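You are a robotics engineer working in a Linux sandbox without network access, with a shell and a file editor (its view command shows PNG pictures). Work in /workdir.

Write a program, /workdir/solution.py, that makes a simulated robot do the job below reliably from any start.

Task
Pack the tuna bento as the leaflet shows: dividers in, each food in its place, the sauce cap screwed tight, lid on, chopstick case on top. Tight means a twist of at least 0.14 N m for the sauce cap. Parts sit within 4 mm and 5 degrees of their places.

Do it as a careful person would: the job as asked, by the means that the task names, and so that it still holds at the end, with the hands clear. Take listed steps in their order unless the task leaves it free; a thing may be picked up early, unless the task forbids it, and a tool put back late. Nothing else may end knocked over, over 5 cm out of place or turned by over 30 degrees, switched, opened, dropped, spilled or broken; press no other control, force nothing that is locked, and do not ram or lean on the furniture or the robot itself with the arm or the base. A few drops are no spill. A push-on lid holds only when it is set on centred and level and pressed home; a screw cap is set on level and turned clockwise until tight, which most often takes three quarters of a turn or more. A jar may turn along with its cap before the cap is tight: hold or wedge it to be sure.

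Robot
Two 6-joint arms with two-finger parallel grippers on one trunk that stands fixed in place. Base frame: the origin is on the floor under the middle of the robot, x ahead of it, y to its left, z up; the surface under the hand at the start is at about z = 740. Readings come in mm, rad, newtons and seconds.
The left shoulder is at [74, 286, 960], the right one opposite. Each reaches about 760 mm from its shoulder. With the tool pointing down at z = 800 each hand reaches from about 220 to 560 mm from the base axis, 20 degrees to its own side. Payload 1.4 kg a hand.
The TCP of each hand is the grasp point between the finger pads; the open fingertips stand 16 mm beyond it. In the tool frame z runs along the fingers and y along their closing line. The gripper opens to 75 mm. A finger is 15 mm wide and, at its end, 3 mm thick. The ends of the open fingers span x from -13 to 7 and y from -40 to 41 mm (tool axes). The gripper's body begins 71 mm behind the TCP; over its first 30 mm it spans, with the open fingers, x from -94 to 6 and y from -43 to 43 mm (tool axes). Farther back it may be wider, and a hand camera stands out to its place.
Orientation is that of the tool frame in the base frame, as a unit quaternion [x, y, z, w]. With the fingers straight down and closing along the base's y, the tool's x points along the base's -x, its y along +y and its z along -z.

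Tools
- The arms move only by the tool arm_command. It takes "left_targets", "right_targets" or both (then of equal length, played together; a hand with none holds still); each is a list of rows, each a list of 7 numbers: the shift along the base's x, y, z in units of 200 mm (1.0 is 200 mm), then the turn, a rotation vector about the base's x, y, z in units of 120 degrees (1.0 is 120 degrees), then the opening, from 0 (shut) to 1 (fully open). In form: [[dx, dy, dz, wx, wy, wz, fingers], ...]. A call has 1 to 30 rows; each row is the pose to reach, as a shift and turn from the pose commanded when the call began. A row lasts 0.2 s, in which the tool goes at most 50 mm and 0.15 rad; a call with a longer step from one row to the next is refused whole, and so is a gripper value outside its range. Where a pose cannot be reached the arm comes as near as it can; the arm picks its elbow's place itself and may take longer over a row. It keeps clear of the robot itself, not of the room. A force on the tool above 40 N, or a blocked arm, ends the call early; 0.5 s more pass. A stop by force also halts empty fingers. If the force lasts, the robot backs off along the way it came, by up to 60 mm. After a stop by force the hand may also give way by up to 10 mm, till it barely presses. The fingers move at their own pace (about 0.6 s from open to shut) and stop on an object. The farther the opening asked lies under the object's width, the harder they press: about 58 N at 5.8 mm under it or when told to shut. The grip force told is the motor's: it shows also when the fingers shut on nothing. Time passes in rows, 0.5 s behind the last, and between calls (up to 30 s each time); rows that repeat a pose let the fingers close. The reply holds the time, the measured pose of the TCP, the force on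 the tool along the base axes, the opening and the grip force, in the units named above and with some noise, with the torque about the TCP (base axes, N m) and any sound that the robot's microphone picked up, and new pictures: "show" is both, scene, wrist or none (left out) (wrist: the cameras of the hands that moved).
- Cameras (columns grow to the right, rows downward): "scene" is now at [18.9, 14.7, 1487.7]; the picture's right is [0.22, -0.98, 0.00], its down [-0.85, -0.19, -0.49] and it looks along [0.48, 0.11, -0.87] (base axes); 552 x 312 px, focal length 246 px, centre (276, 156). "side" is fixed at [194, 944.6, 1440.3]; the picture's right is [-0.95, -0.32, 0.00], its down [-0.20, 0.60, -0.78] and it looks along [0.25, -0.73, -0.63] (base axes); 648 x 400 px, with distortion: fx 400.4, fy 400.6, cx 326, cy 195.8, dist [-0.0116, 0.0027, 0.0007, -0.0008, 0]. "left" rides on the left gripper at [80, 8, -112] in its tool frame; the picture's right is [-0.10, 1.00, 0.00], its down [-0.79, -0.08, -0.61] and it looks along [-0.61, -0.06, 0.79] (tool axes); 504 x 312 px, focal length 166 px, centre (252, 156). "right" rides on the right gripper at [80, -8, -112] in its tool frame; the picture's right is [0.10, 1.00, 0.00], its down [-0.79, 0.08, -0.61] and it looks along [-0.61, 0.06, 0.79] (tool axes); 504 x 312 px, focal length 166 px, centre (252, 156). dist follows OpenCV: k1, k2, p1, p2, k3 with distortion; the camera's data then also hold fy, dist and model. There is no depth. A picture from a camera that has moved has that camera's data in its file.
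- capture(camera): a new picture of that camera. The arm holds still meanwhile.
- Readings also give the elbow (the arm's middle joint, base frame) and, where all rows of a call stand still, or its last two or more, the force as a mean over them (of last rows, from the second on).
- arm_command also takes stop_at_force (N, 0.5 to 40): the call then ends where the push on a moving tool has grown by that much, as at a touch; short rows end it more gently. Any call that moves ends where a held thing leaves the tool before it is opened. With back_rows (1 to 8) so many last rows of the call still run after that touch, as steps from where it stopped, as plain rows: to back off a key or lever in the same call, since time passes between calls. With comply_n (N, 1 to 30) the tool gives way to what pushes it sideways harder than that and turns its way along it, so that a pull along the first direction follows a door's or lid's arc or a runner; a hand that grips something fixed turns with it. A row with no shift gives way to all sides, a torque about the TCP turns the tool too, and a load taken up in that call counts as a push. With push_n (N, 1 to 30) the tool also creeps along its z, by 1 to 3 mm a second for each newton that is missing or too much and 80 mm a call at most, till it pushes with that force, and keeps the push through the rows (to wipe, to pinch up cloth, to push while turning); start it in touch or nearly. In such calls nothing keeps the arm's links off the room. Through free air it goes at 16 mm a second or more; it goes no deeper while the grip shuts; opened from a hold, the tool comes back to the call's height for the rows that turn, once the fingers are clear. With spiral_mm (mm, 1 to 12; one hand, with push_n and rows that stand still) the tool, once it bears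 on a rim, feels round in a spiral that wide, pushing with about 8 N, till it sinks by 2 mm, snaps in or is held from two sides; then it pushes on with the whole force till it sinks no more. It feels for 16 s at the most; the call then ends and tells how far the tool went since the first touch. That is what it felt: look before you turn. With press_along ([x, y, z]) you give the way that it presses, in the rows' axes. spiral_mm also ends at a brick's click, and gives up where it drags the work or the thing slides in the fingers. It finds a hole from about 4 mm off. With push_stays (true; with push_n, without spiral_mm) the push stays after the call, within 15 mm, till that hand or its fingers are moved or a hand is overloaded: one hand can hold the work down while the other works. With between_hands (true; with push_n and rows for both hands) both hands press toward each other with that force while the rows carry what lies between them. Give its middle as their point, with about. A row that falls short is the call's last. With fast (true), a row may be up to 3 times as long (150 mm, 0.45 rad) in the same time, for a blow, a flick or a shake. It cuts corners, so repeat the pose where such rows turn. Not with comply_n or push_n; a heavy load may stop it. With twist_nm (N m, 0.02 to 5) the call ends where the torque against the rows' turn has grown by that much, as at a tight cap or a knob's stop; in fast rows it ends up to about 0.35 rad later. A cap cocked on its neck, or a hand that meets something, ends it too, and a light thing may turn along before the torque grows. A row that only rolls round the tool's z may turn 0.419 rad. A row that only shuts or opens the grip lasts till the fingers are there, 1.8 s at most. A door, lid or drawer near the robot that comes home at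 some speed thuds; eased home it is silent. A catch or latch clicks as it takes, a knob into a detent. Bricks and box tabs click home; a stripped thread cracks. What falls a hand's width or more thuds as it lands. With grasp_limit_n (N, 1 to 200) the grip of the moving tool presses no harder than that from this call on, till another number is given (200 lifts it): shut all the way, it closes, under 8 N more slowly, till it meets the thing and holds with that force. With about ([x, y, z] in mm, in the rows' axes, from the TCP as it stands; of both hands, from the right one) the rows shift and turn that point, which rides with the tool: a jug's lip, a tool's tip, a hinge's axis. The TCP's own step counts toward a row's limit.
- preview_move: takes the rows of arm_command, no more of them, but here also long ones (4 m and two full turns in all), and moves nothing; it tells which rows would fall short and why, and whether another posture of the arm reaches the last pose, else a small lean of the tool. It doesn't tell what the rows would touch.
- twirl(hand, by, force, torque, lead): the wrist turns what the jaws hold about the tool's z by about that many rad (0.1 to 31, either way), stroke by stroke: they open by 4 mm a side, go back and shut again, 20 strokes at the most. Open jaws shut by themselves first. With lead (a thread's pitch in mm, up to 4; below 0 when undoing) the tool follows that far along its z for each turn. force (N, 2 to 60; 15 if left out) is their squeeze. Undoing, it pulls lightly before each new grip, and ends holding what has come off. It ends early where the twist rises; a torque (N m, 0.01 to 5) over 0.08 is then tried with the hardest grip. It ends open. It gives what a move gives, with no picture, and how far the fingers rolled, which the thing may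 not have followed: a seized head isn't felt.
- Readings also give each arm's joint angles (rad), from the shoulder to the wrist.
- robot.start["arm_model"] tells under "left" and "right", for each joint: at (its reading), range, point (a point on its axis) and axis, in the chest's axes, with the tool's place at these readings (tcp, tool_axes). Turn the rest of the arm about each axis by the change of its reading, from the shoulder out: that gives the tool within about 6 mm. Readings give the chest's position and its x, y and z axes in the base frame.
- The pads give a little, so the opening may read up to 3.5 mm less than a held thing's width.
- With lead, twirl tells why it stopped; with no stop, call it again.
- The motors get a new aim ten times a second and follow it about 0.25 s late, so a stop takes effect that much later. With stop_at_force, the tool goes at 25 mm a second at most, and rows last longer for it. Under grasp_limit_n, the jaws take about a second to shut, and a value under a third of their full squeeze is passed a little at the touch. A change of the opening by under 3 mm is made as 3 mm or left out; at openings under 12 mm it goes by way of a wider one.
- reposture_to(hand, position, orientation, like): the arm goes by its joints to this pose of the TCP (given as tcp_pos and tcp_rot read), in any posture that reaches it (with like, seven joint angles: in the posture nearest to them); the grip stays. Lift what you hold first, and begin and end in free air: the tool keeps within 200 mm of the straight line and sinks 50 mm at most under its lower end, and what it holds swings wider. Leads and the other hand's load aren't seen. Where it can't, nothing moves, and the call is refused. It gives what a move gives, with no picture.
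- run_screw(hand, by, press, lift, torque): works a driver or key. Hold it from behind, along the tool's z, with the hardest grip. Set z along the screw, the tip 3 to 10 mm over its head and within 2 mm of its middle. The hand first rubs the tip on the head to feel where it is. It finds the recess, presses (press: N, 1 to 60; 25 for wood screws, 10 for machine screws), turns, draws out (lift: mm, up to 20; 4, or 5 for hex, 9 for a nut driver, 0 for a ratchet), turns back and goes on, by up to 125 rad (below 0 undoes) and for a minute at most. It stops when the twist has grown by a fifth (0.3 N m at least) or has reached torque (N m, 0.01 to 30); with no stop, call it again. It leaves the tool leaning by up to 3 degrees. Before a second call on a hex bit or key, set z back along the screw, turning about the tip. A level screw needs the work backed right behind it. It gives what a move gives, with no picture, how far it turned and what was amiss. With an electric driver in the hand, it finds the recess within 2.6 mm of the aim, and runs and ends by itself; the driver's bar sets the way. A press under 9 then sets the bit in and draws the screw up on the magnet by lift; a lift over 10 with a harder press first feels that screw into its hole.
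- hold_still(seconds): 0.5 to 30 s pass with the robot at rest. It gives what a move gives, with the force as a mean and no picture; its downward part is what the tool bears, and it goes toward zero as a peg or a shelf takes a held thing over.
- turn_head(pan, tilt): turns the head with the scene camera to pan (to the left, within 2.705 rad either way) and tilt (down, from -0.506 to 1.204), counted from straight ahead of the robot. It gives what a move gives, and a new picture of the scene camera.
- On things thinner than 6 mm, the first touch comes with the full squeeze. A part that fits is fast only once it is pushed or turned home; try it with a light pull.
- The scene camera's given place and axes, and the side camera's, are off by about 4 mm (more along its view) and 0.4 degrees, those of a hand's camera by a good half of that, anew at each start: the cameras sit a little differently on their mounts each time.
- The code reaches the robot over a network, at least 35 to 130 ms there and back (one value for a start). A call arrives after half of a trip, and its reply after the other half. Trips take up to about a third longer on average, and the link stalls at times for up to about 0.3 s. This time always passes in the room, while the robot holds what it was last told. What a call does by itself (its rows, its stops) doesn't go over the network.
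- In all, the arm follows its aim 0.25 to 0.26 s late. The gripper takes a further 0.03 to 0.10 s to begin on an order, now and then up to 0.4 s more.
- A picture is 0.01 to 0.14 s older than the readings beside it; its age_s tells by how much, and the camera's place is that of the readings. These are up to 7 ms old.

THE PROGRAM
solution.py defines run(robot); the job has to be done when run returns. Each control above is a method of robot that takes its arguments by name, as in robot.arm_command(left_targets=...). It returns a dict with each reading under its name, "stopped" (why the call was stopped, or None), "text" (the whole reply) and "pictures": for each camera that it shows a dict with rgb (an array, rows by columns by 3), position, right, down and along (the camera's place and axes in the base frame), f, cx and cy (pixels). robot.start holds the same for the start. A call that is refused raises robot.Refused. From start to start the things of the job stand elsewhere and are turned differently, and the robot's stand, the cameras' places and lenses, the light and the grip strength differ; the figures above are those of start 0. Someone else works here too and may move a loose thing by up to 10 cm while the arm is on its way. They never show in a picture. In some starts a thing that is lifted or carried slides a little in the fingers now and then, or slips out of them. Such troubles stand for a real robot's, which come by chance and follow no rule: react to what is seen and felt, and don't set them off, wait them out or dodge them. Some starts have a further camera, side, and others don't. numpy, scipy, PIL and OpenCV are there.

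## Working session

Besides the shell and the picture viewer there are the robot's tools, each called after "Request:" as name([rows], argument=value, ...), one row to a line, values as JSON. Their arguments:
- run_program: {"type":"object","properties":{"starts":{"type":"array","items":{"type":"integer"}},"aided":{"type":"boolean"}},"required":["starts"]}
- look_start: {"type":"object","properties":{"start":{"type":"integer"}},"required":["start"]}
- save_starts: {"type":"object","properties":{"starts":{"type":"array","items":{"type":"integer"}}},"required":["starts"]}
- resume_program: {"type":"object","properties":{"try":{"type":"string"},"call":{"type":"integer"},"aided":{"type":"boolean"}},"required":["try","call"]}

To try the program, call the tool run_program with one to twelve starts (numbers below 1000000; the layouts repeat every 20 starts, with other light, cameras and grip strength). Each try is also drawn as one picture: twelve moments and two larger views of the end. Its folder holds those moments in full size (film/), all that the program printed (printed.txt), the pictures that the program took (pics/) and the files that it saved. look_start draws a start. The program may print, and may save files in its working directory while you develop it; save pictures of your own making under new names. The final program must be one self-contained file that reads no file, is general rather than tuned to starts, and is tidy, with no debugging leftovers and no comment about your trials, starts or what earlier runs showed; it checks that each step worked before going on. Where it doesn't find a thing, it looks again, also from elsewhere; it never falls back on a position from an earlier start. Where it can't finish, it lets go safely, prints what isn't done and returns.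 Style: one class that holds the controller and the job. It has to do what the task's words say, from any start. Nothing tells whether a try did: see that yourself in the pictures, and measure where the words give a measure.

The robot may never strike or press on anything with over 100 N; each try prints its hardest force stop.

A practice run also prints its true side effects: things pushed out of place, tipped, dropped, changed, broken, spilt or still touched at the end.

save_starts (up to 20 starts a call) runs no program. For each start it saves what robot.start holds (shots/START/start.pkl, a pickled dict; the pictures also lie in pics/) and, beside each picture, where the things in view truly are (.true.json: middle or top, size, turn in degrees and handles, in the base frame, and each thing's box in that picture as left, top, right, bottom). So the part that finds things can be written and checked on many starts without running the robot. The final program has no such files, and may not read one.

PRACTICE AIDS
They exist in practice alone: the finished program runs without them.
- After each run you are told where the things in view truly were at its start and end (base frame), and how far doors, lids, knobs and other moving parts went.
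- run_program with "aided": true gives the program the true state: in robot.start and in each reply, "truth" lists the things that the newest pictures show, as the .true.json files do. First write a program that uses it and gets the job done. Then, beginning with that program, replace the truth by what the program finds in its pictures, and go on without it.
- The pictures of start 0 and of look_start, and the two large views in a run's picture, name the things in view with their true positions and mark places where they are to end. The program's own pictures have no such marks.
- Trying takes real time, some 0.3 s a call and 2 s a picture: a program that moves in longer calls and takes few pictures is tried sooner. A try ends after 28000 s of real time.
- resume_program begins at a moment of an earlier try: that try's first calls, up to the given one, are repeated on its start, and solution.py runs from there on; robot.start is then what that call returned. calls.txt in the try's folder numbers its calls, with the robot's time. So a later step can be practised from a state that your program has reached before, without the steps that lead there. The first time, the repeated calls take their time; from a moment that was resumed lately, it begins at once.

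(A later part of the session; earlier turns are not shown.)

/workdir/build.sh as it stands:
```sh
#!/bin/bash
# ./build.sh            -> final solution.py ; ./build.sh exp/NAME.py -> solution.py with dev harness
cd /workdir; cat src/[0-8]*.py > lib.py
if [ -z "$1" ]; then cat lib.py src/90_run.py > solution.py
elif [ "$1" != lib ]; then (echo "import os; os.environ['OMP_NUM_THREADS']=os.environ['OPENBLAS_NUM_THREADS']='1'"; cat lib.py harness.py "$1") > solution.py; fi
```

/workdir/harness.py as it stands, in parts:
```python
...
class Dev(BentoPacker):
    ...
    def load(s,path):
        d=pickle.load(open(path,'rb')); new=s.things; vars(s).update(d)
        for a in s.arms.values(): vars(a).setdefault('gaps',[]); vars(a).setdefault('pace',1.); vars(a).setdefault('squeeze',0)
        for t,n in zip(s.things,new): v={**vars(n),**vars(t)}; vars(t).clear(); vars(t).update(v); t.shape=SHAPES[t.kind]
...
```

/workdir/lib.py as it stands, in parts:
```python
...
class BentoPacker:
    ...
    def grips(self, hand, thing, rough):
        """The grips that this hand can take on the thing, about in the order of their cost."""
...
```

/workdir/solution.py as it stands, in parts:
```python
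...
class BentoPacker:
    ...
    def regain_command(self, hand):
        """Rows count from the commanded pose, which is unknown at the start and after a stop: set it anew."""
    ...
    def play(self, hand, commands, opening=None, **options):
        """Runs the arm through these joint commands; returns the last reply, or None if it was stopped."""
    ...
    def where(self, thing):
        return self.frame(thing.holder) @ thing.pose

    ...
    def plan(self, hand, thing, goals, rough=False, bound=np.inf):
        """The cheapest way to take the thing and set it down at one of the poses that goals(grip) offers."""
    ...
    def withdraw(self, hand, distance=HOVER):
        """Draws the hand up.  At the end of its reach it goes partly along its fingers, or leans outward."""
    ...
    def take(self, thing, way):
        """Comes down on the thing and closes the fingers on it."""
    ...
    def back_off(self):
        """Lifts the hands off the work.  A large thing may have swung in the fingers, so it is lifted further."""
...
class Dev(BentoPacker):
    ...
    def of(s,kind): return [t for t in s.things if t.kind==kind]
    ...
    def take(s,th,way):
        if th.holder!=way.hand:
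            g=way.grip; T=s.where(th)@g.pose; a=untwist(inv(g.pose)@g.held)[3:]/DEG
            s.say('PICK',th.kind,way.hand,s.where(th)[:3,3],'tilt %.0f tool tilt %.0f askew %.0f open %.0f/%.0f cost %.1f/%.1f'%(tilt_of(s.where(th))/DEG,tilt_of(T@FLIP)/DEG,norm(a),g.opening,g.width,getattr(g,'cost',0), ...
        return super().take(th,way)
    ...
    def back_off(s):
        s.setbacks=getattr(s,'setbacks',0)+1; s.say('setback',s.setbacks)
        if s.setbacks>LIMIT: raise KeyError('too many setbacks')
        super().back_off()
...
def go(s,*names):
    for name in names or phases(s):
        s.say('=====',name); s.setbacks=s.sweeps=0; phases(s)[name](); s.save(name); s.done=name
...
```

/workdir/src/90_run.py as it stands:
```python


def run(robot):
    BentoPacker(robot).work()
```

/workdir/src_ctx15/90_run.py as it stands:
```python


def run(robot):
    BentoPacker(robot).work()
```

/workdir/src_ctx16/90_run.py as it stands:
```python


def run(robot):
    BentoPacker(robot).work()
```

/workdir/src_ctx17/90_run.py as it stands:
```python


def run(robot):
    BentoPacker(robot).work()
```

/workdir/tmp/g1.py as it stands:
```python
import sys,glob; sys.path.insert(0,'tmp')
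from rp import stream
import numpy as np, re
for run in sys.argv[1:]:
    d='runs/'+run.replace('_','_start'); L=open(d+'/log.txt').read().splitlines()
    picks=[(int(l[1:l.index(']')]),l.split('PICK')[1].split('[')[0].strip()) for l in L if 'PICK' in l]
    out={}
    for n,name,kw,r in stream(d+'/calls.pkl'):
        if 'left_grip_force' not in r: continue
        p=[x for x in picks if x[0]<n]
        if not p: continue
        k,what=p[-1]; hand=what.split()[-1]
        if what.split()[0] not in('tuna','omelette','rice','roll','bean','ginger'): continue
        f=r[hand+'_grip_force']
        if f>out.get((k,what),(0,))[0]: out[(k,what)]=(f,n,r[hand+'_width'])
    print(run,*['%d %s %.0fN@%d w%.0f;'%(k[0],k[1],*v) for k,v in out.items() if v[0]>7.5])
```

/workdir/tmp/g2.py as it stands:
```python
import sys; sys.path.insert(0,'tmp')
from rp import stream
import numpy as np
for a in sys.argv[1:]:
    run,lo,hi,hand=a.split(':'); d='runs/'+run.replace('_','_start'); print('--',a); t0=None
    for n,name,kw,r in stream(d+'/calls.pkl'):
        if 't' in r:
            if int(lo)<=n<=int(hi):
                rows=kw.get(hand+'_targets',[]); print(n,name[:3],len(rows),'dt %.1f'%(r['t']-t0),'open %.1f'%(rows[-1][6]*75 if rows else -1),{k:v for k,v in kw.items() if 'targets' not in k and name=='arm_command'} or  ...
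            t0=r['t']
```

```bash
cd /workdir && sed -n 248,372p src/40_job.py; cat src/18_grips.py
```

```text
    def close_pot(self):
        """Fetches the cap and turns it onto the pot's thread.  It has caught once the pot comes up with it."""
        cap, pot = self.cap, self.pot
        cap.place = shift(z=19.3) @ pot.place
        if self.fetch(cap) is None:
            return
        arc = self.stroke(cap.place)
        seen = self.sees_pot(arc[0])
        if seen and self.misfit(pot)[0] < 14:
            self.capping = True
            self.turn_down(self.set_on(arc))
        elif self.capping:
            self.reshape_pot('closed pot')
            self.assume(pot, self.where(cap) @ shift(z=-12), self.cov[np.ix_(cap.rows, cap.rows)], 'left')
            cap.pose, cap.holder, cap.ignored = None, None, True
            self.capping = pot.seated = False
            if not seen:
                self.reach('left', self.over('left', shift(z=-12) @ arc[0], 'box', 45))
                self.turn_down(shift(z=-12) @ arc)
        else:
            pot.doubtful = True

    def cap_came_off(self):
        cap, pot = self.cap, self.pot
        self.assume(cap, self.where(pot) @ shift(z=12), self.cov[np.ix_(pot.rows, pot.rows)], 'left')
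        self.reshape_pot('pot')
        self.assume(pot, self.where(self.box) @ pot.place, np.diag(FINE**2), 'box')
        pot.doubtful = pot.tumbled = True
        raise RuntimeError('the pot does not hang on the cap')

    def seal_pot(self):
        """One step towards having the pot in its place with the cap tight; True once it is so."""
        if self.pot.kind == 'closed pot' and not self.tight:
            self.tight = self.tighten()
        elif self.fill() and not self.tight:
            self.close_pot()
        return self.tight and all(map(self.sits, self.packed))

    def tighten(self):
        """Lifts the pot by its cap; the right hand holds it while the left one twists.  True once the cap is tight."""
        pot = self.pot
        if self.fetch(pot) is None:
            return False
        self.reach('left', forward('left', SHOWING))
        self.look_at_load('left')
        axis = shift(z=-12) @ turn(2, yaw_of(inv(pot.pose) @ FLIP)) @ FLIP
        body = self.where(pot) @ axis
        turned = lambda angle: body @ turn(2, angle) @ inv(axis) @ inv(pot.pose)
        grip = lambda back, lower=0: (self.where(pot) @ axis @ turn(2, -0.9) @ turn(1, -np.pi / 2)
                                      @ shift(2.5 + lower, 0, -9 - back))
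        self.approach('left', turned(-0.8))
        self.travel('right', self.joints_for('right', grip(130)), 62)
        try:
            for back, lower in ((60, 0), (30, 0), (0, 0), (0, 3), (0, 6)):
                self.approach('right', grip(back, lower))
                self.aim('right', lambda: grip(back, lower), [pot], FINE * (1.3 + back / 30), 2)
                if not back and self.hold_pot():
                    return self.twist_tight(turned)
            raise RuntimeError('the right hand does not find the pot under the cap')
        finally:
            self.fingers('right', 62)
            self.slide('right', self.tool('right') @ shift(z=-130), 90)

    def hold_pot(self):
        """Closes the right hand on the pot.  It opens again if it meets the cap, which is wider."""
        width = self.fingers('right', 0, grasp_limit_n=30)
        if width < 5:
            self.cap_came_off()
        if not 30 < width < 35.9:
            self.fingers('right', 62)
        return 30 < width < 35.9

    def twist_tight(self, turned):
        """Twists stroke by stroke, till the torque has stopped the wrist twice at about the same angle."""
        stops = 0
        for _ in range(14):
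            start = untwist(inv(turned(0)) @ self.tool('left'))[5]
            path = self.joints_for('left', turned(np.arange(start + 0.02, 0.1, 0.02)[:28]))
            stopped = not self.follow('left', path, twist_nm=TIGHT)
            now = untwist(inv(turned(0)) @ self.tool('left'))[5]
            stops = stops + 1 if stopped and (not stops or now - start < 0.2) else int(stopped)
            if stops == 2:
                return True
            if now > -0.3:
                self.fingers('right', 50)
                self.approach('left', turned(-0.8))
                if not self.hold_pot():
                    break
        return False

    # ------------------------------------------------------------ getting things within reach

    def stand(self, thing):
        """Moves a small thing to the board near the left hand: upright if that can be done, else half way there or
        as it lies.  Returns whether a hand could take it."""
        upward = lambda: resting_frame(thing.shape, self.where(thing))[:3, 2]
        aims = [(np.eye(3)[2], False, 0)] + [(np.eye(3)[0], False, 0)] * bool(upward()[2] < -0.5)
        best, bound = None, 22
        for up, rough, extra in aims + [(upward(), True, 1 if upward()[2] > 0.5 else 6)]:
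            goals = self.stands(thing, up)
            for hand in SIDE if bound > 4 or not rough else ():
                way = self.plan(hand, thing, goals, rough, bound - extra)
                if way is not None:
                    best, bound = (way, up), way.cost + extra
        if best is not None:
            way, up = best
            unsure = thing.kind == 'tuna' and abs(upward()[2]) < 0.5
            self.pick(thing, way)
            ways = [self.plan(way.hand, thing, self.stands(thing, each)) for each in (up, upward())]
            self.set_down(way.hand, (ways[0] or ways[1] or way).goal)
            if unsure:
                thing.doubtful = thing.tumbled = True
        return best is not None

    def stage(self, thing):
        """Brings a small thing within easy reach, or else a neighbour that is in the hand's way."""
        apart = lambda other: norm((self.where(other) - self.where(thing))[:3, 3])
        loose = [other for other in self.known([thing]) if other.shape.small and not other.seated and apart(other) < 80]
        if not any(self.stand(each) for each in [thing] + sorted(loose, key=apart)):
            thing.doubtful = thing.holder not in SIDE
            raise RuntimeError(f'no hand can take the {thing.kind}')

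    def unload(self, hand):
        """Puts down what the hand holds at a free spot, or else where it was taken."""
# ---------------------------------------------------------------- grips and places

HOVER = 55.0
FINE = np.array([1.0, 1.0, 1.5, 0.02, 0.02, 0.02])
PITCHES = np.array([-45, -35, -25, -16, -8, 0, 8, 16, 25, 33, 40, 45, 48]) * DEG
# Where things are taken if not across their middle: x, y, z, the hand's heading, width, depth of the tips, cost.
HANDLES = {
    'box': [(0, y, 20, heading, 4.6, 16, 0) for y in (-85.8, 85.8) for heading in (0, 180)]
    + [(x, y, 20, heading, 4.6, 16, 0.8) for x in (-121.5, 121.5) for y in (-25, 25) for heading in (90, 270)],
    'divided box': [(0, y, 20, heading, 4.6, 16, 0) for y in (-85.8, 85.8) for heading in (0, 180)],
    'long divider': [(34, 0, 13, 180, 5, 16, 0), (-34, 0, 13, 0, 5, 16, 0)],
    'short divider': [(x, 0, 13, heading, 5, 16, 0.5 * ((x > 0) == (heading == 0)))
                      for x in (-24, 24) for heading in (0, 180)],
    'lid': [(0, 0, 5, heading, 33, 3.5, 0) for heading in (0, 180)]
    + [(0, y, 5, heading, 3.6, 3.5, 3) for y in (-14.7, 14.7) for heading in (0, 180)],
    'case': [(side * x, 0, 0, heading, 22, 4, cost) for side, heading in ((1, 0), (-1, 180))
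             for x, cost in ((0, 0), (60, 0.5), (85, 1.4), (-60, 1.7), (-85, 2.4))],
    'closed pot': [(0, 0, 12, heading, 38.8, 3.5, 0) for heading in range(0, 360, 15)],
}
SQUEEZE = {'box': 58, 'divided box': 58, 'long divider': 58, 'short divider': 58, 'lid': 30, 'case': 25, 'pot': 15,
           'cap': 45, 'closed pot': 30}
SOFT_SQUEEZE = 1.2
CAPPED = ('cap', 'closed pot')
# Things that look the same on their side, and the width below which they lie so between the pads.
NARROW = {'rice ball': 29.85, 'omelette': 24.0}
# The leaflet's places: x to the right and y to the back for someone who faces the gold fan, and the turn.
PLACES = {'long divider': [(0, 0, 0)], 'short divider': [(-40.2, 0, 90), (40.2, 0, 90)],
          'tuna': [(-24.5, 43, 0), (24.5, 43, 0), (0, 43, 0)], 'omelette': [(64, 43, 0), (98, 43, 0)],
          'rice ball': [(-99, 43, 0), (-63, 43, 0)], 'ginger cup': [(18.75, -43, 0)], 'bean cup': [(-18.75, -43, 0)],
          'roll': [(-99, -43, 0), (-63, -43, 0)], 'pot': [(81, -43, 0)], 'lid': [(0, 0, 0)], 'case': [(0, 0, 0)]}
# The left arm's joint angles at which it shows the pot to the right hand, and the twist that it gives the cap.
SHOWING, TIGHT = np.array([-0.35, 0.52, 1.7, 0.15, -0.55, 0]), 0.2


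def resting_frame(shape, pose):
    """The turn, in a thing's own frame, whose z is the axis that points most nearly up."""
    up = pose[2, :3]
    if abs(up[2]) > norm(up[:2]):
        return turn(1, np.pi * (up[2] < 0))
    heading = np.arctan2(up[1], up[0])
    return turn(2, np.round(heading / (np.pi / 2)) * np.pi / 2 if shape.period else heading) @ turn(1, np.pi / 2)


def levelled(shape, pose):
    """The pose set level on the side that is lowest, with the middle at z = 0, and the middle's height over that side."""
    rest = resting_frame(shape, pose)
    level = shift(*pose[:2, 3]) @ turn(2, yaw_of(pose @ rest)) @ inv(rest)
    return level, abs(level[2, :3]) @ shape.half if shape.period else shape.half[2 * int(abs(level[2, 2]) > 0.5)]


def handles(kind, pose):
    """Where a thing that lies like this can be taken: poses in its frame whose y is the closing line, and for
    each the width, the depth of the fingertips, the cost, and how far along and up the grip may be shifted."""
    shape = SHAPES[kind]
    rest = resting_frame(shape, pose) if shape.small else np.eye(4)
    half = abs(rest[:3, :3].T) @ shape.half if shape.period else np.roll(shape.half, int(abs(rest[2, 2]) < 0.5))
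    circular = not shape.period and abs(rest[2, 2]) > 0.5
    if fallen(kind, pose):
        rest = inv(pose) @ shift(*pose[:3, 3]) @ turn(2, yaw_of(pose))
        width, low = abs(pose[2, 1:3]) @ [34, 5], -17 * abs(pose[2, 2])
        rows = [(x, 0, max(low + x * pose[2, 0], BOARD_Z + 2.3 - pose[2, 3]), 180 * (x < 0), width, 1, 0, 0, 0)
                for x in np.outer([-1, 1], [25, 62, half[0] - 22, half[0] - 9]).ravel()]
    elif kind in HANDLES and (shape.period or circular):
        rows = [row + (0, 0) for row in HANDLES[kind]]
    else:
        deepest = max(half[2] - 4.5, 3)
        rows = [(0, 0, 0, heading, 2 * half[int(heading % 180 == 0)], depth, 0.1 * (deepest - depth),
                 max(half[int(heading % 180 > 0)] - 9, 0) * (not circular), 0.3 * half[2])
                for heading in range(0, 360, 15 if circular else 90) for depth in {deepest, 3, 0.5}]
    x, y, z, heading, *figures = np.array(rows).T
    return rest @ shift(x, y, z) @ turn(2, heading * DEG), np.array(figures).T


def grip_poses(anchors, figures, draws):
    """The tool's poses for grips at these handles, the same once the pads have set the thing straight between
    them, and their costs.  A draw is pitch, skew, incline and the shares of the shifts along and up."""
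    (_, depth, cost, along, rise), (pitch, skew, incline, *shares) = figures.T, draws.T
    corner = (7 * abs(np.sin(pitch)) - depth * (1 - np.cos(pitch))).clip(0) * (rise == 0)
    along, rise = along * shares[0], rise * shares[1]
    anchors, hand = anchors @ shift(along, 0, rise + corner), turn(1, pitch) @ FLIP @ shift(2.5, 0, depth - 16)
    return (anchors @ turn(2, skew) @ turn(0, incline) @ hand, anchors @ turn(0, incline / 2 * (rise > 0)) @ hand,
            cost + 1.2 * abs(pitch) + 4 * abs(skew) + 4 * abs(incline) + 0.15 * rise
            + np.interp(abs(along), [0, 8, 16], [0, 0.5, 4.5]))


def backed(tools, distance):
    """The tool's poses drawn upward by this distance, in the plane of its fingers."""
    way = unit([0, 0, 1] - tools[..., :3, 1] * tools[..., 2:3, 1]) * np.asarray(distance)[..., None]
    return shift(*np.moveaxis(way, -1, 0)) @ tools


def either_way(poses, costs):
    """The goals for a large thing that may have these poses or be turned end for end."""
    return lambda grip: (np.r_[poses, poses @ turn(2, np.pi)], np.r_[costs, costs])
```

```bash
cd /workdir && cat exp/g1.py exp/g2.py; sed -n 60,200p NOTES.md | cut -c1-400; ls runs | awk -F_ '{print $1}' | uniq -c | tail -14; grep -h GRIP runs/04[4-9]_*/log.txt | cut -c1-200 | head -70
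```

```text
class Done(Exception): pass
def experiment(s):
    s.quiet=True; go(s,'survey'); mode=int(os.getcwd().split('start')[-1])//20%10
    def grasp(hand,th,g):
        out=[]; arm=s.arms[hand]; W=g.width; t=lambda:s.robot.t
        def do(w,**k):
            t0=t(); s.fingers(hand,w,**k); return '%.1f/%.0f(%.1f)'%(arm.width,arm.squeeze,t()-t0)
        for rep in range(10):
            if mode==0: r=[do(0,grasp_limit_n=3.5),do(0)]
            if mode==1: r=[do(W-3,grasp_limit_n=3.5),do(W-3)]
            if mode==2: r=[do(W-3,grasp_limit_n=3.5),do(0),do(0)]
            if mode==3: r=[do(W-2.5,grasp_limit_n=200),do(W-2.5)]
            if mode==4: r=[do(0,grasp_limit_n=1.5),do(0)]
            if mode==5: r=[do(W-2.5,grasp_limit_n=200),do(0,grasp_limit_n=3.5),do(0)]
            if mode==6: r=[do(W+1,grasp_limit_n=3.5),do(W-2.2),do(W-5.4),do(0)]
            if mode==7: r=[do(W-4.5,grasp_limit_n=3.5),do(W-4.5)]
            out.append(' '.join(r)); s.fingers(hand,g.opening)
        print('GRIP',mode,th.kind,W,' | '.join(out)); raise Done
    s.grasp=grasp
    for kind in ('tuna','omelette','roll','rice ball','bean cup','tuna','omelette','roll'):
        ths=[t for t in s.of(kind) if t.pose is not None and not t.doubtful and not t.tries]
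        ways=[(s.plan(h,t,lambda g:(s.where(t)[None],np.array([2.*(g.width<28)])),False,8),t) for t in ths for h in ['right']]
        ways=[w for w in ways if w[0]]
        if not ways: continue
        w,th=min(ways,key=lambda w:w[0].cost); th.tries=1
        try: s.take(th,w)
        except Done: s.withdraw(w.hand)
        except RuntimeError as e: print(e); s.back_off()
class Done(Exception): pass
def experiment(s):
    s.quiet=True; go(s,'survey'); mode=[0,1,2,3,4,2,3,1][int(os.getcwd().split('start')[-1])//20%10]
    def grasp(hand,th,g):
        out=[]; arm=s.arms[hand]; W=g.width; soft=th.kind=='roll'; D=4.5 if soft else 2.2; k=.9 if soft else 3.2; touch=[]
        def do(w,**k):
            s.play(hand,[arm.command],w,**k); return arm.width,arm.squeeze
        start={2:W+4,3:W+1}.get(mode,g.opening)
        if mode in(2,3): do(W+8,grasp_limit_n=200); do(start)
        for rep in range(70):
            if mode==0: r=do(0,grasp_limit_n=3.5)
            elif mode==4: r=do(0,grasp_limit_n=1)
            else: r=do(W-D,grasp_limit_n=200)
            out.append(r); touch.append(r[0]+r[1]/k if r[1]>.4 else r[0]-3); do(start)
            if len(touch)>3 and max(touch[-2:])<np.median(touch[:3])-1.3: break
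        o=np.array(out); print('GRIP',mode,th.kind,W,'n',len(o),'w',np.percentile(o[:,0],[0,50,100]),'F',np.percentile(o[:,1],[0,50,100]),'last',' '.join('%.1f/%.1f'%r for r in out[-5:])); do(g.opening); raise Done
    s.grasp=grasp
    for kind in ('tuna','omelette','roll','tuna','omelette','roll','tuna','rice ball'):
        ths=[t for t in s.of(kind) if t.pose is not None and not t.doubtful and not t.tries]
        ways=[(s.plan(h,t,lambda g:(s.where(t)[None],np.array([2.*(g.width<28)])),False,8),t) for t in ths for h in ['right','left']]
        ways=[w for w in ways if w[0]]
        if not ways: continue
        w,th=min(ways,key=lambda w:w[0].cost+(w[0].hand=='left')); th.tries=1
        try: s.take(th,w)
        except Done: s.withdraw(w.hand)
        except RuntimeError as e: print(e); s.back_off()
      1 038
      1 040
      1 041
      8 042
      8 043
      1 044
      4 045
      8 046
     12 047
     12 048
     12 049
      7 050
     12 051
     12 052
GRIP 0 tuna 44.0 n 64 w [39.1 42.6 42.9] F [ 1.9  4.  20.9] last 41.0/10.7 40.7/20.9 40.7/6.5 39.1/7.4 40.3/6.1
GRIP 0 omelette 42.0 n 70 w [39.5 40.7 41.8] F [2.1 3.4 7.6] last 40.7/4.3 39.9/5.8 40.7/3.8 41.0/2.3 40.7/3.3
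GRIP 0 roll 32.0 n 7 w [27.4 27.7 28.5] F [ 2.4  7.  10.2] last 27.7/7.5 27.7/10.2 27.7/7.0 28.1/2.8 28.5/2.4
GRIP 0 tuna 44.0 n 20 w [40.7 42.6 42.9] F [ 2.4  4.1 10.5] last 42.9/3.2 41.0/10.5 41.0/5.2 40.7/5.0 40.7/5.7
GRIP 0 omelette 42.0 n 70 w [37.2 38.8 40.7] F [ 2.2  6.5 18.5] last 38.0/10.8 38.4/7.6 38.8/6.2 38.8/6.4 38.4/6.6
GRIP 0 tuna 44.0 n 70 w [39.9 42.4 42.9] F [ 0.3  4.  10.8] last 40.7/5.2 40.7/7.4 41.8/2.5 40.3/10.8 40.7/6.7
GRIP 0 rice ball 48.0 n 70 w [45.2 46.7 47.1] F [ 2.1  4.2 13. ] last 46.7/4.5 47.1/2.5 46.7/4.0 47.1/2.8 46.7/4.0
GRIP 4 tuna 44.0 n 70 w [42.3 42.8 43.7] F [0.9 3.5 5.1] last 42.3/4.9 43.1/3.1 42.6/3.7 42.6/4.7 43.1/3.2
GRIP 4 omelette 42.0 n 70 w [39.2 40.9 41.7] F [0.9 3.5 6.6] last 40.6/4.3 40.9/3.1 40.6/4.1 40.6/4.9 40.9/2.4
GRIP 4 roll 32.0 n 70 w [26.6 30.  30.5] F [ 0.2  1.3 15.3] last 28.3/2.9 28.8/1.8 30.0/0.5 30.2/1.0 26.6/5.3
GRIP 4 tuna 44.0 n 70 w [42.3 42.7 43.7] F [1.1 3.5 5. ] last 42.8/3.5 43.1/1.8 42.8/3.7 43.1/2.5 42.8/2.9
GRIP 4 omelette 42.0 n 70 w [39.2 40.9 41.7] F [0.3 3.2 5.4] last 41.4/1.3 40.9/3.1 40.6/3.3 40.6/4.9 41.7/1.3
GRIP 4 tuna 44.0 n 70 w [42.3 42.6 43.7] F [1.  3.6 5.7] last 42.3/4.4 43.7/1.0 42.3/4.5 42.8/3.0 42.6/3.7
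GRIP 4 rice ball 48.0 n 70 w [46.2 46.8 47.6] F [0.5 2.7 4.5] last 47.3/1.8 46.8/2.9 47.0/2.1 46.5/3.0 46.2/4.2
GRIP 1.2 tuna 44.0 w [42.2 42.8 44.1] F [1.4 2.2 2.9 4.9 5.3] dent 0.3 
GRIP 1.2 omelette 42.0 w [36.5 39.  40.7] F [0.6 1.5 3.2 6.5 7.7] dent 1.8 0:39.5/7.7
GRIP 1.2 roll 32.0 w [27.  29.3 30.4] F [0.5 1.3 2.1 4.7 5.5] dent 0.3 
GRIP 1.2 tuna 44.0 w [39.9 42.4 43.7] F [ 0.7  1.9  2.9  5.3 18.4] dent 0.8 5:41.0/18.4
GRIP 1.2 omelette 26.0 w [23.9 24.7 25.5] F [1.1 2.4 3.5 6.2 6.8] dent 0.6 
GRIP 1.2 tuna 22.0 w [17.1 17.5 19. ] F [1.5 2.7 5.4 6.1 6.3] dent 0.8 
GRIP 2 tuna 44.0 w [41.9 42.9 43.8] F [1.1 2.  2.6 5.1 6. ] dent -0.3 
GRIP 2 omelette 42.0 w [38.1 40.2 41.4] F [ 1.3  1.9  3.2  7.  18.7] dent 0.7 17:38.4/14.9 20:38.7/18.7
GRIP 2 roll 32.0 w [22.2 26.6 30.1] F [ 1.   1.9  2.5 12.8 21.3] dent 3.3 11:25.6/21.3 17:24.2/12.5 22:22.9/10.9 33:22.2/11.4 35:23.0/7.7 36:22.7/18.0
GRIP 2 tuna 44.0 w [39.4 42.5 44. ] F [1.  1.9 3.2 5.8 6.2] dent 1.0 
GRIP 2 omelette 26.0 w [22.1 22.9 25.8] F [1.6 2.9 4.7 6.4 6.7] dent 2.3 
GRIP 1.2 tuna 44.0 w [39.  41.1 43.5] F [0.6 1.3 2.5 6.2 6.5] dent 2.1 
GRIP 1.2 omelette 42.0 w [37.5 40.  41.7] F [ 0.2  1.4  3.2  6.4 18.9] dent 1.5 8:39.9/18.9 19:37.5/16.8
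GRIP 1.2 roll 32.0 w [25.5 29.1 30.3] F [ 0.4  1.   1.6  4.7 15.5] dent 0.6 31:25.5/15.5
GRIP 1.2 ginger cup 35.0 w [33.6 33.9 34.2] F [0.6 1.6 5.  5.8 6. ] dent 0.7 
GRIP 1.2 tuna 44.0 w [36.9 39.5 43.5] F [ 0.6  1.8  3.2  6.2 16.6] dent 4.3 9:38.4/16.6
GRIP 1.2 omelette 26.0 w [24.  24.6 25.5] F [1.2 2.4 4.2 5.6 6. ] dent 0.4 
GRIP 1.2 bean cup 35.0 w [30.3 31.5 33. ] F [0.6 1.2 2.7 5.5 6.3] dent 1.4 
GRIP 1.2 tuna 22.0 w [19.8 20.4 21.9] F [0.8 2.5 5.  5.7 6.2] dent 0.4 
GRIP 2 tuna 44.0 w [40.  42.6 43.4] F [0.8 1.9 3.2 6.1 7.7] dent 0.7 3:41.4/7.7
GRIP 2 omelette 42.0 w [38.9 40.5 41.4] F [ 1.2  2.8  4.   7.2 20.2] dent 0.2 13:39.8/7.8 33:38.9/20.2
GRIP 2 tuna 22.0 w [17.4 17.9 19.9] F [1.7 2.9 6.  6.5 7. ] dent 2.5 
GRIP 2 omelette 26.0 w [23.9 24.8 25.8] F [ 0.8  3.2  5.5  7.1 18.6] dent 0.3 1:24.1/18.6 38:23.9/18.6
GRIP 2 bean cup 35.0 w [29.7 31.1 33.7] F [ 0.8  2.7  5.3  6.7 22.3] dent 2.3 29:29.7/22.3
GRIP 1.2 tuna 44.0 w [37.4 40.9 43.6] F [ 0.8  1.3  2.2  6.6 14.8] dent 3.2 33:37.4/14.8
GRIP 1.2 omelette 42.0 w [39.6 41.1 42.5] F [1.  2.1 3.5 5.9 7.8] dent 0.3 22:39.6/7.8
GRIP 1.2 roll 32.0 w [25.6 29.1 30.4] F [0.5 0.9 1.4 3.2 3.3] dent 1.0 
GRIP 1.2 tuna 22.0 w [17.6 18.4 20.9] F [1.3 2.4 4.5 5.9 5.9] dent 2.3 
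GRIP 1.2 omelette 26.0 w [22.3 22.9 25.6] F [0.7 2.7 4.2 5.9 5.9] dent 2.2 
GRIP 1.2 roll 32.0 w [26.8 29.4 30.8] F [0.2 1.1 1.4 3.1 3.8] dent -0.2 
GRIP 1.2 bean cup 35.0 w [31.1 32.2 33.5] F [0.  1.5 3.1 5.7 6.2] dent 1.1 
```

```bash
cd /workdir && cat > tmp/g4.py <<'E'
import pickle,numpy as np
G=pickle.load(open('/workdir/tmp/grips.pkl','rb'))
from collections import Counter
print(Counter((g['lim'],g['rows']) for g in G))
# real job grips (not experiments)
import re
J=[g for g in G if g['lim']==1.2 and g['kind'] in('tuna','omelette','rice ball','roll','ginger cup','bean cup')]
print(Counter(g['run'][:3] for g in J))
for nomlo,nomhi in((0,30),(30,38),(38,60)):
  print('nom',nomlo,nomhi)
  for lo,hi in((0,8),(8,10),(10,13),(13,16),(16,19),(19,30)):
    v=[g for g in J if nomlo<=g['nom']<nomhi and lo<=g['w0']-g['nom']<hi and g['w'][0]>g['nom']*.7]
    if not v: continue
    F=np.array([g['g'][0] for g in v]); dt=np.array([g['dt'] for g in v])
    print('  travel',lo,hi,'n',len(v),'spikes',(F>9).sum(),'F',np.percentile(F,[5,50,95]).round(1),'dt',np.percentile(dt,[5,25,50,75,95]).round(1))
print('spikes')
for g in J:
    if g['g'][0]>9: print(g['run'],g['kind'],g['nom'],g['w0'],g['w'],g['g'],round(g['dt'],2))
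E
python tmp/g4.py | cut -c1-170 | head -70
```

```text
Counter({(1.2, 3): 1353, (3.5, 3): 1176, (1, 1): 490, (2, 3): 400, (3.5, 1): 371, (1.5, 3): 50})
Counter({'047': 966, '052': 236, '051': 151})
nom 0 30
  travel 0 8 n 78 spikes 0 F [1.9 4.8 6. ] dt [1.6 1.8 1.9 2.3 2.5]
  travel 8 10 n 79 spikes 0 F [1.3 4.3 6. ] dt [1.7 1.8 2.  2.5 2.7]
  travel 10 13 n 78 spikes 0 F [1.8 4.1 5.9] dt [1.9 2.  2.2 2.5 2.8]
  travel 16 19 n 16 spikes 0 F [0.8 3.6 5.7] dt [2.4 2.5 2.7 3.1 3.3]
  travel 19 30 n 69 spikes 2 F [2.  5.4 6.4] dt [2.5 2.7 2.7 3.1 3.4]
nom 30 38
  travel 0 8 n 117 spikes 1 F [0.6 2.  5.6] dt [1.6 1.7 1.8 1.9 2.3]
  travel 8 10 n 82 spikes 0 F [0.8 2.  5.5] dt [1.7 1.8 1.9 2.  2.4]
  travel 10 13 n 81 spikes 0 F [0.7 2.  5.5] dt [1.9 1.9 2.  2.2 2.5]
  travel 13 16 n 2 spikes 0 F [5.3 5.3 5.3] dt [2.4 2.5 2.6 2.7 2.8]
  travel 16 19 n 62 spikes 1 F [0.9 3.4 6.2] dt [2.5 2.6 2.7 3.1 3.3]
  travel 19 30 n 119 spikes 0 F [0.9 3.1 5.9] dt [2.5 2.6 2.7 2.9 3.3]
nom 38 60
  travel 0 8 n 93 spikes 1 F [1.2 3.8 6.5] dt [1.6 1.7 1.8 1.9 2.5]
  travel 8 10 n 110 spikes 1 F [0.8 2.3 6.5] dt [1.7 1.8 1.9 2.  2.5]
  travel 10 13 n 124 spikes 3 F [0.9 3.1 6.2] dt [1.8 1.9 2.  2.2 2.7]
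  travel 13 16 n 3 spikes 1 F [ 4.1  4.2 14.8] dt [2.  2.1 2.2 2.6 2.9]
  travel 16 19 n 65 spikes 3 F [1.2 3.9 8.7] dt [2.4 2.5 2.7 3.1 3.4]
  travel 19 30 n 173 spikes 5 F [1.4 3.6 6.7] dt [2.5 2.6 2.7 2.8 3.3]
spikes
047_start105 tuna 44 64.5 [40.8, 39.8, 40.0, 40.0] [11.8, 6.2, 6.0, 6.1] 3.2
047_start105 omelette 26 45.0 [23.1, 23.9, 23.9, 23.9] [9.6, 5.6, 5.2, 5.7] 3.3
047_start105 omelette 42 56.7 [36.9, 38.2, 38.2, 38.2] [16.0, 5.7, 5.6, 6.3] 3.0
047_start121 omelette 42 59.8 [38.9, 40.1, 40.1, 40.1] [19.8, 6.0, 5.6, 5.7] 2.3
047_start121 roll 32 49.9 [26.2, 26.9, 26.9, 26.9] [18.8, 6.1, 5.9, 5.3] 3.0
047_start207 tuna 44 52.8 [41.0, 51.7, 42.2, 50.2] [18.4, 0.0, 2.9, 0.2] 2.4
047_start243 omelette 42 52.2 [39.9, 48.9, 40.2, 53.1] [18.9, 0.0, 5.5, 0.1] 2.5
047_start243 omelette 42 53.7 [37.5, 51.0, 39.0, 50.1] [16.8, 0.1, 4.9, 0.1] 2.5
047_start243 roll 32 39.3 [25.5, 38.4, 29.7, 39.6] [15.5, 0.1, 1.2, 0.1] 2.5
047_start243 tuna 44 51.3 [38.4, 56.4, 40.5, 54.6] [16.6, 0.0, 1.8, 0.1] 1.8
047_start288 tuna 44 54.0 [37.4, 54.5, 39.4, 53.5] [14.8, 0.0, 4.2, 0.0] 2.7
051_start482 tuna 44 63.0 [39.7, 41.0, 41.0, 41.0] [16.6, 4.3, 4.0, 3.8] 3.4
051_start490 rice ball 48 65.9 [44.8, 45.1, 45.1, 45.1] [14.0, 5.6, 5.1, 5.2] 2.9
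051_start497 omelette 42 62.7 [39.3, 40.3, 40.3, 40.3] [16.7, 6.1, 6.0, 6.0] 3.2
052_start601 tuna 44 64.7 [40.7, 40.1, 39.9, 39.9] [20.2, 6.1, 6.0, 5.5] 3.0
052_start602 tuna 44 63.0 [41.9, 41.8, 41.8, 41.8] [14.9, 5.0, 4.8, 5.2] 3.3
052_start604 omelette 26 45.6 [24.0, 25.0, 25.0, 25.0] [14.6, 5.1, 5.3, 5.4] 3.2
052_start611 rice ball 48 65.7 [44.9, 46.2, 46.2, 46.2] [17.9, 5.0, 5.4, 5.1] 2.6
```

```bash
cd /workdir && cat > tmp/g5.py <<'E'
import pickle,numpy as np
G=pickle.load(open('/workdir/tmp/grips.pkl','rb'))
real=lambda g: not(g['run'][:3] in('044','045','046') or g['run'][:3]=='047' and int(g['run'].split('start')[1])>=200)
J=[g for g in G if real(g) and g['lim']==1.2 and g['kind'] in('tuna','omelette','rice ball','roll','ginger cup','bean cup')]
print(len(J))
for kind,nom in (('tuna',44),('tuna',22),('omelette',42),('omelette',26),('roll',32),('rice ball',48),('rice ball',31)):
    v=[g for g in J if g['kind']==kind and g['nom']==nom and g['w'][2]>.7*nom]
    if not v: continue
    print(kind,nom,len(v),'w2 hist',np.sort([round(g['w'][2],1) for g in v])[:14],'med',np.median([g['w'][2] for g in v]))
print('dt vs travel')
for lim,rows in ((1,1),(1.2,3),(2,3),(3.5,1),(3.5,3)):
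    v=[g for g in G if g['lim']==lim and g['rows']==rows and g['w'][0]>.7*g['nom']]
    tr=np.array([g['w0']-g['w'][0] for g in v]); dt=np.array([g['dt'] for g in v])-.2*(rows-1)
    print(lim,rows,[(a,int(((tr>=a)&(tr<a+3)).sum()),np.percentile(dt[(tr>=a)&(tr<a+3)],[10,50,90]).round(2).tolist()) for a in range(6,27,3) if ((tr>=a)&(tr<a+3)).sum()>3])
print('force0 small')
for g in J:
    if g['w'][0]-g['w'][2]>1.3 and g['w'][2]>.7*g['nom']: print(g['run'],g['kind'],g['nom'],g['w0'],g['w'],g['g'],round(g['dt'],2))
E
python tmp/g5.py | cut -c1-260 | head -60
```

```text
513
tuna 44 98 w2 hist [39.9 39.9 40.  40.1 40.2 40.6 40.6 40.7 41.  41.2 41.3 41.4 41.6 41.6] med 42.6
tuna 22 37 w2 hist [18.5 19.8 20.1 20.4 20.5 20.6 20.7 20.7 20.9 20.9 21.  21.  21.  21. ] med 21.1
omelette 42 74 w2 hist [36.7 37.4 38.2 38.4 39.  39.3 39.3 39.7 40.  40.  40.1 40.2 40.2 40.3] med 40.7
omelette 26 22 w2 hist [23.8 23.9 24.4 24.5 24.6 24.8 24.8 24.8 24.9 25.  25.  25.  25.  25. ] med 25.0
roll 32 60 w2 hist [26.6 26.6 26.7 26.8 26.9 27.  27.6 27.6 27.7 28.1 28.3 28.3 28.9 29. ] med 29.4
rice ball 48 67 w2 hist [44.9 45.1 45.4 45.5 45.5 45.6 45.9 45.9 46.  46.1 46.1 46.1 46.1 46.1] med 46.6
rice ball 31 45 w2 hist [27.6 27.8 28.1 28.1 28.8 28.8 29.1 29.6 29.6 29.6 29.6 29.7 29.7 29.7] med 29.8
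dt vs travel
1 1 [(18, 116, [2.0, 2.2, 2.3]), (21, 367, [2.2, 2.2, 2.3]), (24, 7, [2.2, 2.7, 2.9])]
1.2 3 [(6, 119, [1.2, 1.3, 1.82]), (9, 378, [1.3, 1.4, 2.1]), (12, 287, [1.5, 1.6, 2.2]), (15, 64, [1.63, 1.8, 2.3]), (18, 284, [2.1, 2.3, 2.8]), (21, 202, [2.2, 2.3, 2.8]), (24, 14, [2.39, 2.7, 3.11])]
2 3 [(6, 39, [1.2, 1.4, 1.82]), (9, 177, [1.4, 1.5, 2.0]), (12, 141, [1.6, 1.6, 2.3]), (15, 30, [1.7, 1.8, 2.2]), (21, 10, [2.3, 2.4, 2.62])]
3.5 1 [(18, 50, [2.0, 2.1, 2.3]), (21, 313, [2.1, 2.2, 2.3]), (24, 8, [2.17, 2.25, 2.66])]
3.5 3 [(6, 23, [1.12, 1.4, 1.6]), (9, 45, [1.44, 1.6, 2.1]), (12, 11, [1.4, 1.7, 2.3]), (15, 12, [1.71, 1.95, 2.28]), (18, 273, [1.8, 2.2, 2.78]), (21, 619, [2.1, 2.3, 2.8]), (24, 125, [2.1, 2.3, 2.86])]
force0 small
047_start132 rice ball 48 58.4 [52.1, 47.2, 47.9, 48.3] [2.2, 15.5, 6.1, 5.0] 1.7
047_start135 rice ball 31 51.1 [33.1, 30.4, 30.4, 30.4] [1.2, 6.2, 5.3, 5.1] 2.5
051_start490 omelette 42 59.9 [42.2, 40.0, 40.0, 40.0] [1.3, 5.4, 5.5, 5.8] 2.7
052_start600 omelette 42 59.8 [42.0, 36.7, 37.4, 37.4] [1.0, 0.1, 5.6, 5.8] 2.6
052_start603 roll 32 52.6 [32.0, 28.1, 28.1, 28.1] [1.6, 2.8, 2.2, 2.1] 6.0
052_start604 roll 32 50.9 [30.2, 28.3, 28.3, 28.3] [0.9, 2.2, 1.5, 1.6] 2.5
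052_start605 roll 32 52.6 [30.8, 26.8, 26.8, 26.8] [0.9, 5.9, 6.0, 5.5] 2.7
```

```bash
cd /workdir && for d in runs/04[2-6]_*; do grep -H '^GRIP' $d/log.txt 2>/dev/null | grep -E 'tuna 44|omelette 42' | head -2 | sed 's/runs.//; s/.log.txt//' | cut -c1-330; done | head -48
```

```text
043_start207:GRIP 0 tuna 44.0 41.4/7(2.7) 41.4/7(1.2) | 42.2/4(2.6) 42.6/4(1.1) | 42.9/2(2.6) 42.9/3(1.2) | 42.6/4(2.6) 42.6/4(1.2) | 42.2/4(2.6) 42.2/5(1.1) | 42.9/3(2.6) 42.9/2(1.2) | 42.6/4(2.6) 42.6/3(1.2) | 42.2/4(2.6) 42.2/4(1.1) | 42.9/2(2.6) 42.9/4(1.2) | 42.6/4(2.6) 42.6/4(1.2)
043_start207:GRIP 0 omelette 42.0 40.3/5(2.5) 40.3/5(1.2) | 40.7/3(2.6) 40.7/3(1.2) | 40.7/4(2.6) 40.7/4(1.2) | 41.0/2(2.5) 41.0/2(1.2) | 40.7/4(2.6) 40.7/3(1.2) | 40.3/4(2.6) 40.3/4(1.2) | 39.9/6(2.7) 39.9/7(1.2) | 40.7/4(2.6) 40.7/4(1.1) | 41.0/2(2.6) 41.0/2(1.2) | 40.7/3(2.6) 40.7/4(1.1)
043_start227:GRIP 1 tuna 44.0 42.6/4(2.6) 42.6/3(1.3) | 42.2/4(2.5) 42.2/4(1.2) | 42.9/3(2.6) 42.9/2(1.3) | 42.4/4(2.6) 42.4/4(1.3) | 42.9/3(2.7) 42.9/2(1.2) | 42.6/3(2.4) 42.6/4(1.3) | 42.9/3(2.7) 42.9/2(1.2) | 42.6/3(2.5) 42.6/4(1.2) | 42.2/4(2.4) 42.2/4(1.3) | 42.7/3(2.7) 42.7/3(1.3)
043_start227:GRIP 1 omelette 42.0 40.0/6(2.6) 40.0/6(1.3) | 39.7/7(2.4) 39.7/7(1.3) | 39.4/0(2.6) 39.4/0(2.1) | 37.3/0(2.6) 37.3/0(1.3) | 38.2/0(2.6) 38.2/0(1.3) | 37.3/0(2.9) 37.3/0(1.2) | 37.3/0(2.6) 37.3/0(1.3) | 37.3/0(2.7) 37.3/0(1.3) | 37.3/0(2.7) 37.3/0(1.3) | 38.4/0(2.5) 38.4/0(1.2)
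043_start247:GRIP 2 tuna 44.0 42.6/4(2.6) 42.6/4(1.3) 42.6/4(1.2) | 42.6/5(2.4) 42.6/5(1.2) 42.6/5(1.3) | 42.3/5(2.4) 42.3/5(1.3) 42.3/5(1.2) | 43.1/3(2.7) 43.1/3(1.2) 43.1/3(1.2) | 42.6/4(2.4) 42.6/4(1.2) 42.6/4(1.3) | 42.6/4(2.4) 42.6/4(1.3) 42.6/4(1.2) | 43.1/3(2.6) 43.1/2(1.2) 43.1/3(1.3) | 42.6/4(2.7) 42.6/4(1.2) 42.6/4(1.2
043_start247:GRIP 2 omelette 42.0 40.6/5(2.4) 40.6/5(1.2) 40.6/5(1.3) | 40.6/5(2.5) 40.6/5(1.3) 40.6/6(1.2) | 40.6/6(2.5) 40.6/5(1.2) 40.6/5(1.2) | 41.2/3(2.7) 40.9/3(1.2) 40.9/3(1.2) | 40.9/4(2.6) 40.9/4(1.3) 40.9/4(1.2) | 40.6/5(2.4) 40.6/5(1.3) 40.6/5(1.2) | 40.6/5(2.6) 40.6/6(1.3) 40.6/5(1.2) | 40.6/6(2.5) 40.6/5(1.2) 40.6/5
043_start267:GRIP 3 tuna 44.0 42.0/6(1.5) 42.0/6(1.2) | 42.0/6(1.4) 42.0/6(1.2) | 42.0/6(1.3) 42.0/5(1.2) | 42.0/6(1.4) 42.0/6(1.2) | 42.0/5(1.4) 42.0/6(1.1) | 42.0/5(1.4) 42.0/6(1.2) | 42.0/6(1.4) 42.0/5(1.2) | 42.0/5(1.4) 42.0/5(1.2) | 42.0/6(1.3) 42.0/6(1.2) | 42.0/6(1.6) 42.0/5(1.2)
043_start267:GRIP 3 omelette 42.0 40.0/6(1.6) 40.0/6(1.1) | 40.2/6(1.5) 40.2/6(1.1) | 40.2/6(1.4) 40.2/6(1.2) | 40.2/5(1.4) 40.2/6(1.2) | 40.2/6(1.4) 40.2/6(1.2) | 40.2/5(1.4) 40.2/5(1.2) | 40.2/6(1.4) 40.2/6(1.2) | 40.2/6(1.4) 40.2/6(1.1) | 40.2/6(1.4) 40.2/6(1.2) | 40.2/5(1.3) 40.2/6(1.2)
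043_start287:GRIP 4 omelette 42.0 39.5/6(3.4) 39.8/6(1.2) | 40.6/4(2.7) 40.6/4(1.2) | 40.9/2(2.6) 40.9/2(1.3) | 40.6/3(2.7) 40.6/3(1.2) | 40.9/3(2.7) 40.9/2(1.2) | 40.6/4(2.6) 40.6/4(1.2) | 40.9/3(2.6) 40.9/2(1.3) | 40.6/4(2.7) 40.6/3(1.2) | 40.9/2(2.6) 40.9/2(1.2) | 40.6/4(2.6) 40.6/4(1.2)
043_start287:GRIP 4 tuna 44.0 42.6/4(2.8) 42.6/4(1.2) | 42.3/5(2.7) 42.3/4(1.2) | 42.8/3(2.6) 42.8/3(1.2) | 42.6/4(2.6) 42.6/4(1.3) | 42.3/5(2.7) 42.3/5(1.2) | 42.8/3(2.6) 42.8/3(1.2) | 43.1/2(2.6) 43.1/2(1.3) | 43.4/2(2.7) 43.4/2(1.2) | 43.7/1(2.4) 43.7/1(1.2) | 42.3/5(2.6) 42.3/5(1.3)
043_start307:GRIP 5 tuna 44.0 42.2/6(1.5) 42.2/6(1.2) 42.2/6(1.2) | 42.2/7(1.4) 42.2/6(1.3) 42.2/6(1.2) | 42.2/6(1.4) 42.2/6(1.2) 42.2/6(1.2) | 42.2/5(1.4) 42.2/6(1.2) 42.2/5(1.2) | 42.2/6(1.4) 42.2/5(1.2) 42.2/6(1.2) | 42.2/6(1.4) 42.2/6(1.2) 42.2/6(1.3) | 42.2/6(1.6) 42.2/5(1.2) 42.2/6(1.2) | 42.2/6(1.4) 42.2/6(1.2) 42.2/6(1.2
043_start307:GRIP 5 omelette 42.0 40.3/6(1.5) 40.3/6(1.2) 40.3/5(1.2) | 40.3/6(1.4) 40.3/6(1.2) 40.3/6(1.2) | 40.3/6(1.4) 40.3/5(1.2) 40.3/5(1.3) | 40.3/6(1.5) 40.3/6(1.2) 40.3/6(1.2) | 40.3/5(1.4) 40.3/6(1.2) 40.3/5(1.2) | 40.3/6(1.4) 40.3/5(1.2) 40.3/6(1.2) | 40.3/6(1.4) 40.3/6(1.2) 40.3/6(1.2) | 40.3/6(1.4) 40.3/5(1.2) 40.3/5
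043_start327:GRIP 6 tuna 44.0 44.9/0(2.3) 42.1/6(1.2) 42.1/6(1.2) 42.1/6(1.3) | 45.1/0(2.2) 42.8/4(1.2) 42.7/3(1.2) 42.7/4(1.2) | 44.7/0(2.3) 42.6/5(1.2) 42.6/3(1.2) 42.6/4(1.2) | 44.5/0(2.2) 42.4/5(1.2) 42.4/5(1.2) 42.4/4(1.3) | 45.4/0(2.2) 42.3/5(1.2) 42.3/5(1.2) 42.3/6(1.3) | 45.4/0(2.2) 42.3/6(1.2) 42.1/5(1.2) 42.1/5(1.2) | 
043_start327:GRIP 6 omelette 42.0 42.1/0(2.3) 40.3/5(1.5) 40.3/6(2.1) 40.3/6(1.2) | 43.3/0(2.2) 40.3/6(1.3) 40.3/6(1.2) 40.3/6(1.2) | 41.4/1(2.4) 40.2/0(1.6) 37.0/4(1.3) 37.0/5(1.2) | 43.0/0(2.2) 39.1/0(1.2) 36.4/8(1.2) 36.4/8(1.2) | 43.4/0(2.2) 39.3/0(1.2) 36.5/6(1.2) 36.5/7(1.2) | 43.5/0(2.2) 40.5/0(1.2) 37.2/3(1.2) 37.2/4(1.2
043_start347:GRIP 7 tuna 44.0 39.0/0(2.7) 39.0/0(1.2) | 39.0/0(2.6) 39.0/0(1.2) | 39.0/0(2.6) 39.0/0(1.1) | 39.0/0(2.5) 39.0/0(1.2) | 39.0/0(2.6) 39.0/0(1.2) | 39.0/0(2.6) 39.0/0(1.1) | 39.0/0(2.5) 39.0/0(1.2) | 39.0/0(2.6) 39.0/0(1.2) | 39.0/0(2.6) 39.0/0(1.1) | 39.0/0(2.5) 39.0/0(1.2)
043_start347:GRIP 7 omelette 42.0 40.0/7(3.3) 40.2/6(1.1) | 39.8/21(2.9) 40.2/7(1.1) | 40.0/8(2.8) 40.0/8(1.1) | 40.8/4(2.5) 40.8/5(1.2) | 40.6/5(2.6) 40.6/5(1.1) | 40.6/5(2.6) 40.6/5(1.1) | 41.1/2(2.5) 41.1/3(1.4) | 40.8/4(2.6) 40.8/4(1.1) | 40.6/5(2.5) 40.6/5(1.2) | 40.6/5(2.5) 40.6/5(1.2)
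046_start207:GRIP 0 tuna 44.0 n 64 w [39.1 42.6 42.9] F [ 1.9  4.  20.9] last 41.0/10.7 40.7/20.9 40.7/6.5 39.1/7.4 40.3/6.1
046_start207:GRIP 0 omelette 42.0 n 70 w [39.5 40.7 41.8] F [2.1 3.4 7.6] last 40.7/4.3 39.9/5.8 40.7/3.8 41.0/2.3 40.7/3.3
046_start287:GRIP 4 tuna 44.0 n 70 w [42.3 42.8 43.7] F [0.9 3.5 5.1] last 42.3/4.9 43.1/3.1 42.6/3.7 42.6/4.7 43.1/3.2
046_start287:GRIP 4 omelette 42.0 n 70 w [39.2 40.9 41.7] F [0.9 3.5 6.6] last 40.6/4.3 40.9/3.1 40.6/4.1 40.6/4.9 40.9/2.4
```

```bash
cd /workdir && cat > exp/g4.py <<'E'
class Done(Exception): pass
def experiment(s):
    s.quiet=True; n=int(os.getcwd().split('start')[-1]); go(s,'survey'); rng=np.random.default_rng(n); count=[n]
    def grasp(hand,th,g):
        out=[]; arm=s.arms[hand]; W=g.width; mode=count[0]%6; count[0]+=1
        lim,rows,far,floor=[(1.2,3,1,0),(1,1,1,0),(1,1,0,0),(2.5,1,0,0),(1,1,0,W-3.5),(1.8,1,0,W-3.5)][mode]
        if arm.command is None: s.regain_command(hand)
        home=arm.command.copy(); up=home+[0,0,0,0,.002,0]
        for rep in range(45):
            s.play(hand,[home],min(W+rng.uniform(17,21),g.opening) if far else min(W+rng.uniform(6,9),g.opening),grasp_limit_n=200)
            t=s.robot.t; w0=arm.width; s.play(hand,[home]*rows,floor,grasp_limit_n=lim); r=[w0,s.robot.t-t,arm.width,arm.squeeze]
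            t=s.robot.t; s.play(hand,[up,home,up,home]); r+=[s.robot.t-t,arm.width,arm.squeeze]; out.append(r)
            if arm.command is None: s.regain_command(hand)
        pickle.dump((n,mode,th.kind,W,hand,np.array(out)),open('grip%d.pkl'%count[0],'wb')); s.play(hand,[home],g.opening,grasp_limit_n=200); raise Done
    s.grasp=grasp
    for kind in ('tuna','omelette','tuna','omelette','tuna'):
        ths=[t for t in s.of(kind) if t.pose is not None and not t.doubtful and not t.tries]
        ways=[(s.plan(h,t,lambda g:(s.where(t)[None],np.array([6.*(g.width<28)])),False,8),t) for t in ths for h in ['right','left']]
        ways=[w for w in ways if w[0]]
        if not ways: continue
        w,th=min(ways,key=lambda w:w[0].cost); th.tries=1
        try: s.take(th,w)
        except Done: s.withdraw(w.hand)
        except RuntimeError as e: print(e); s.back_off()
E
./build.sh exp/g4.py && python -c "import ast;ast.parse(open('solution.py').read())"
```

```text
(no output)
```

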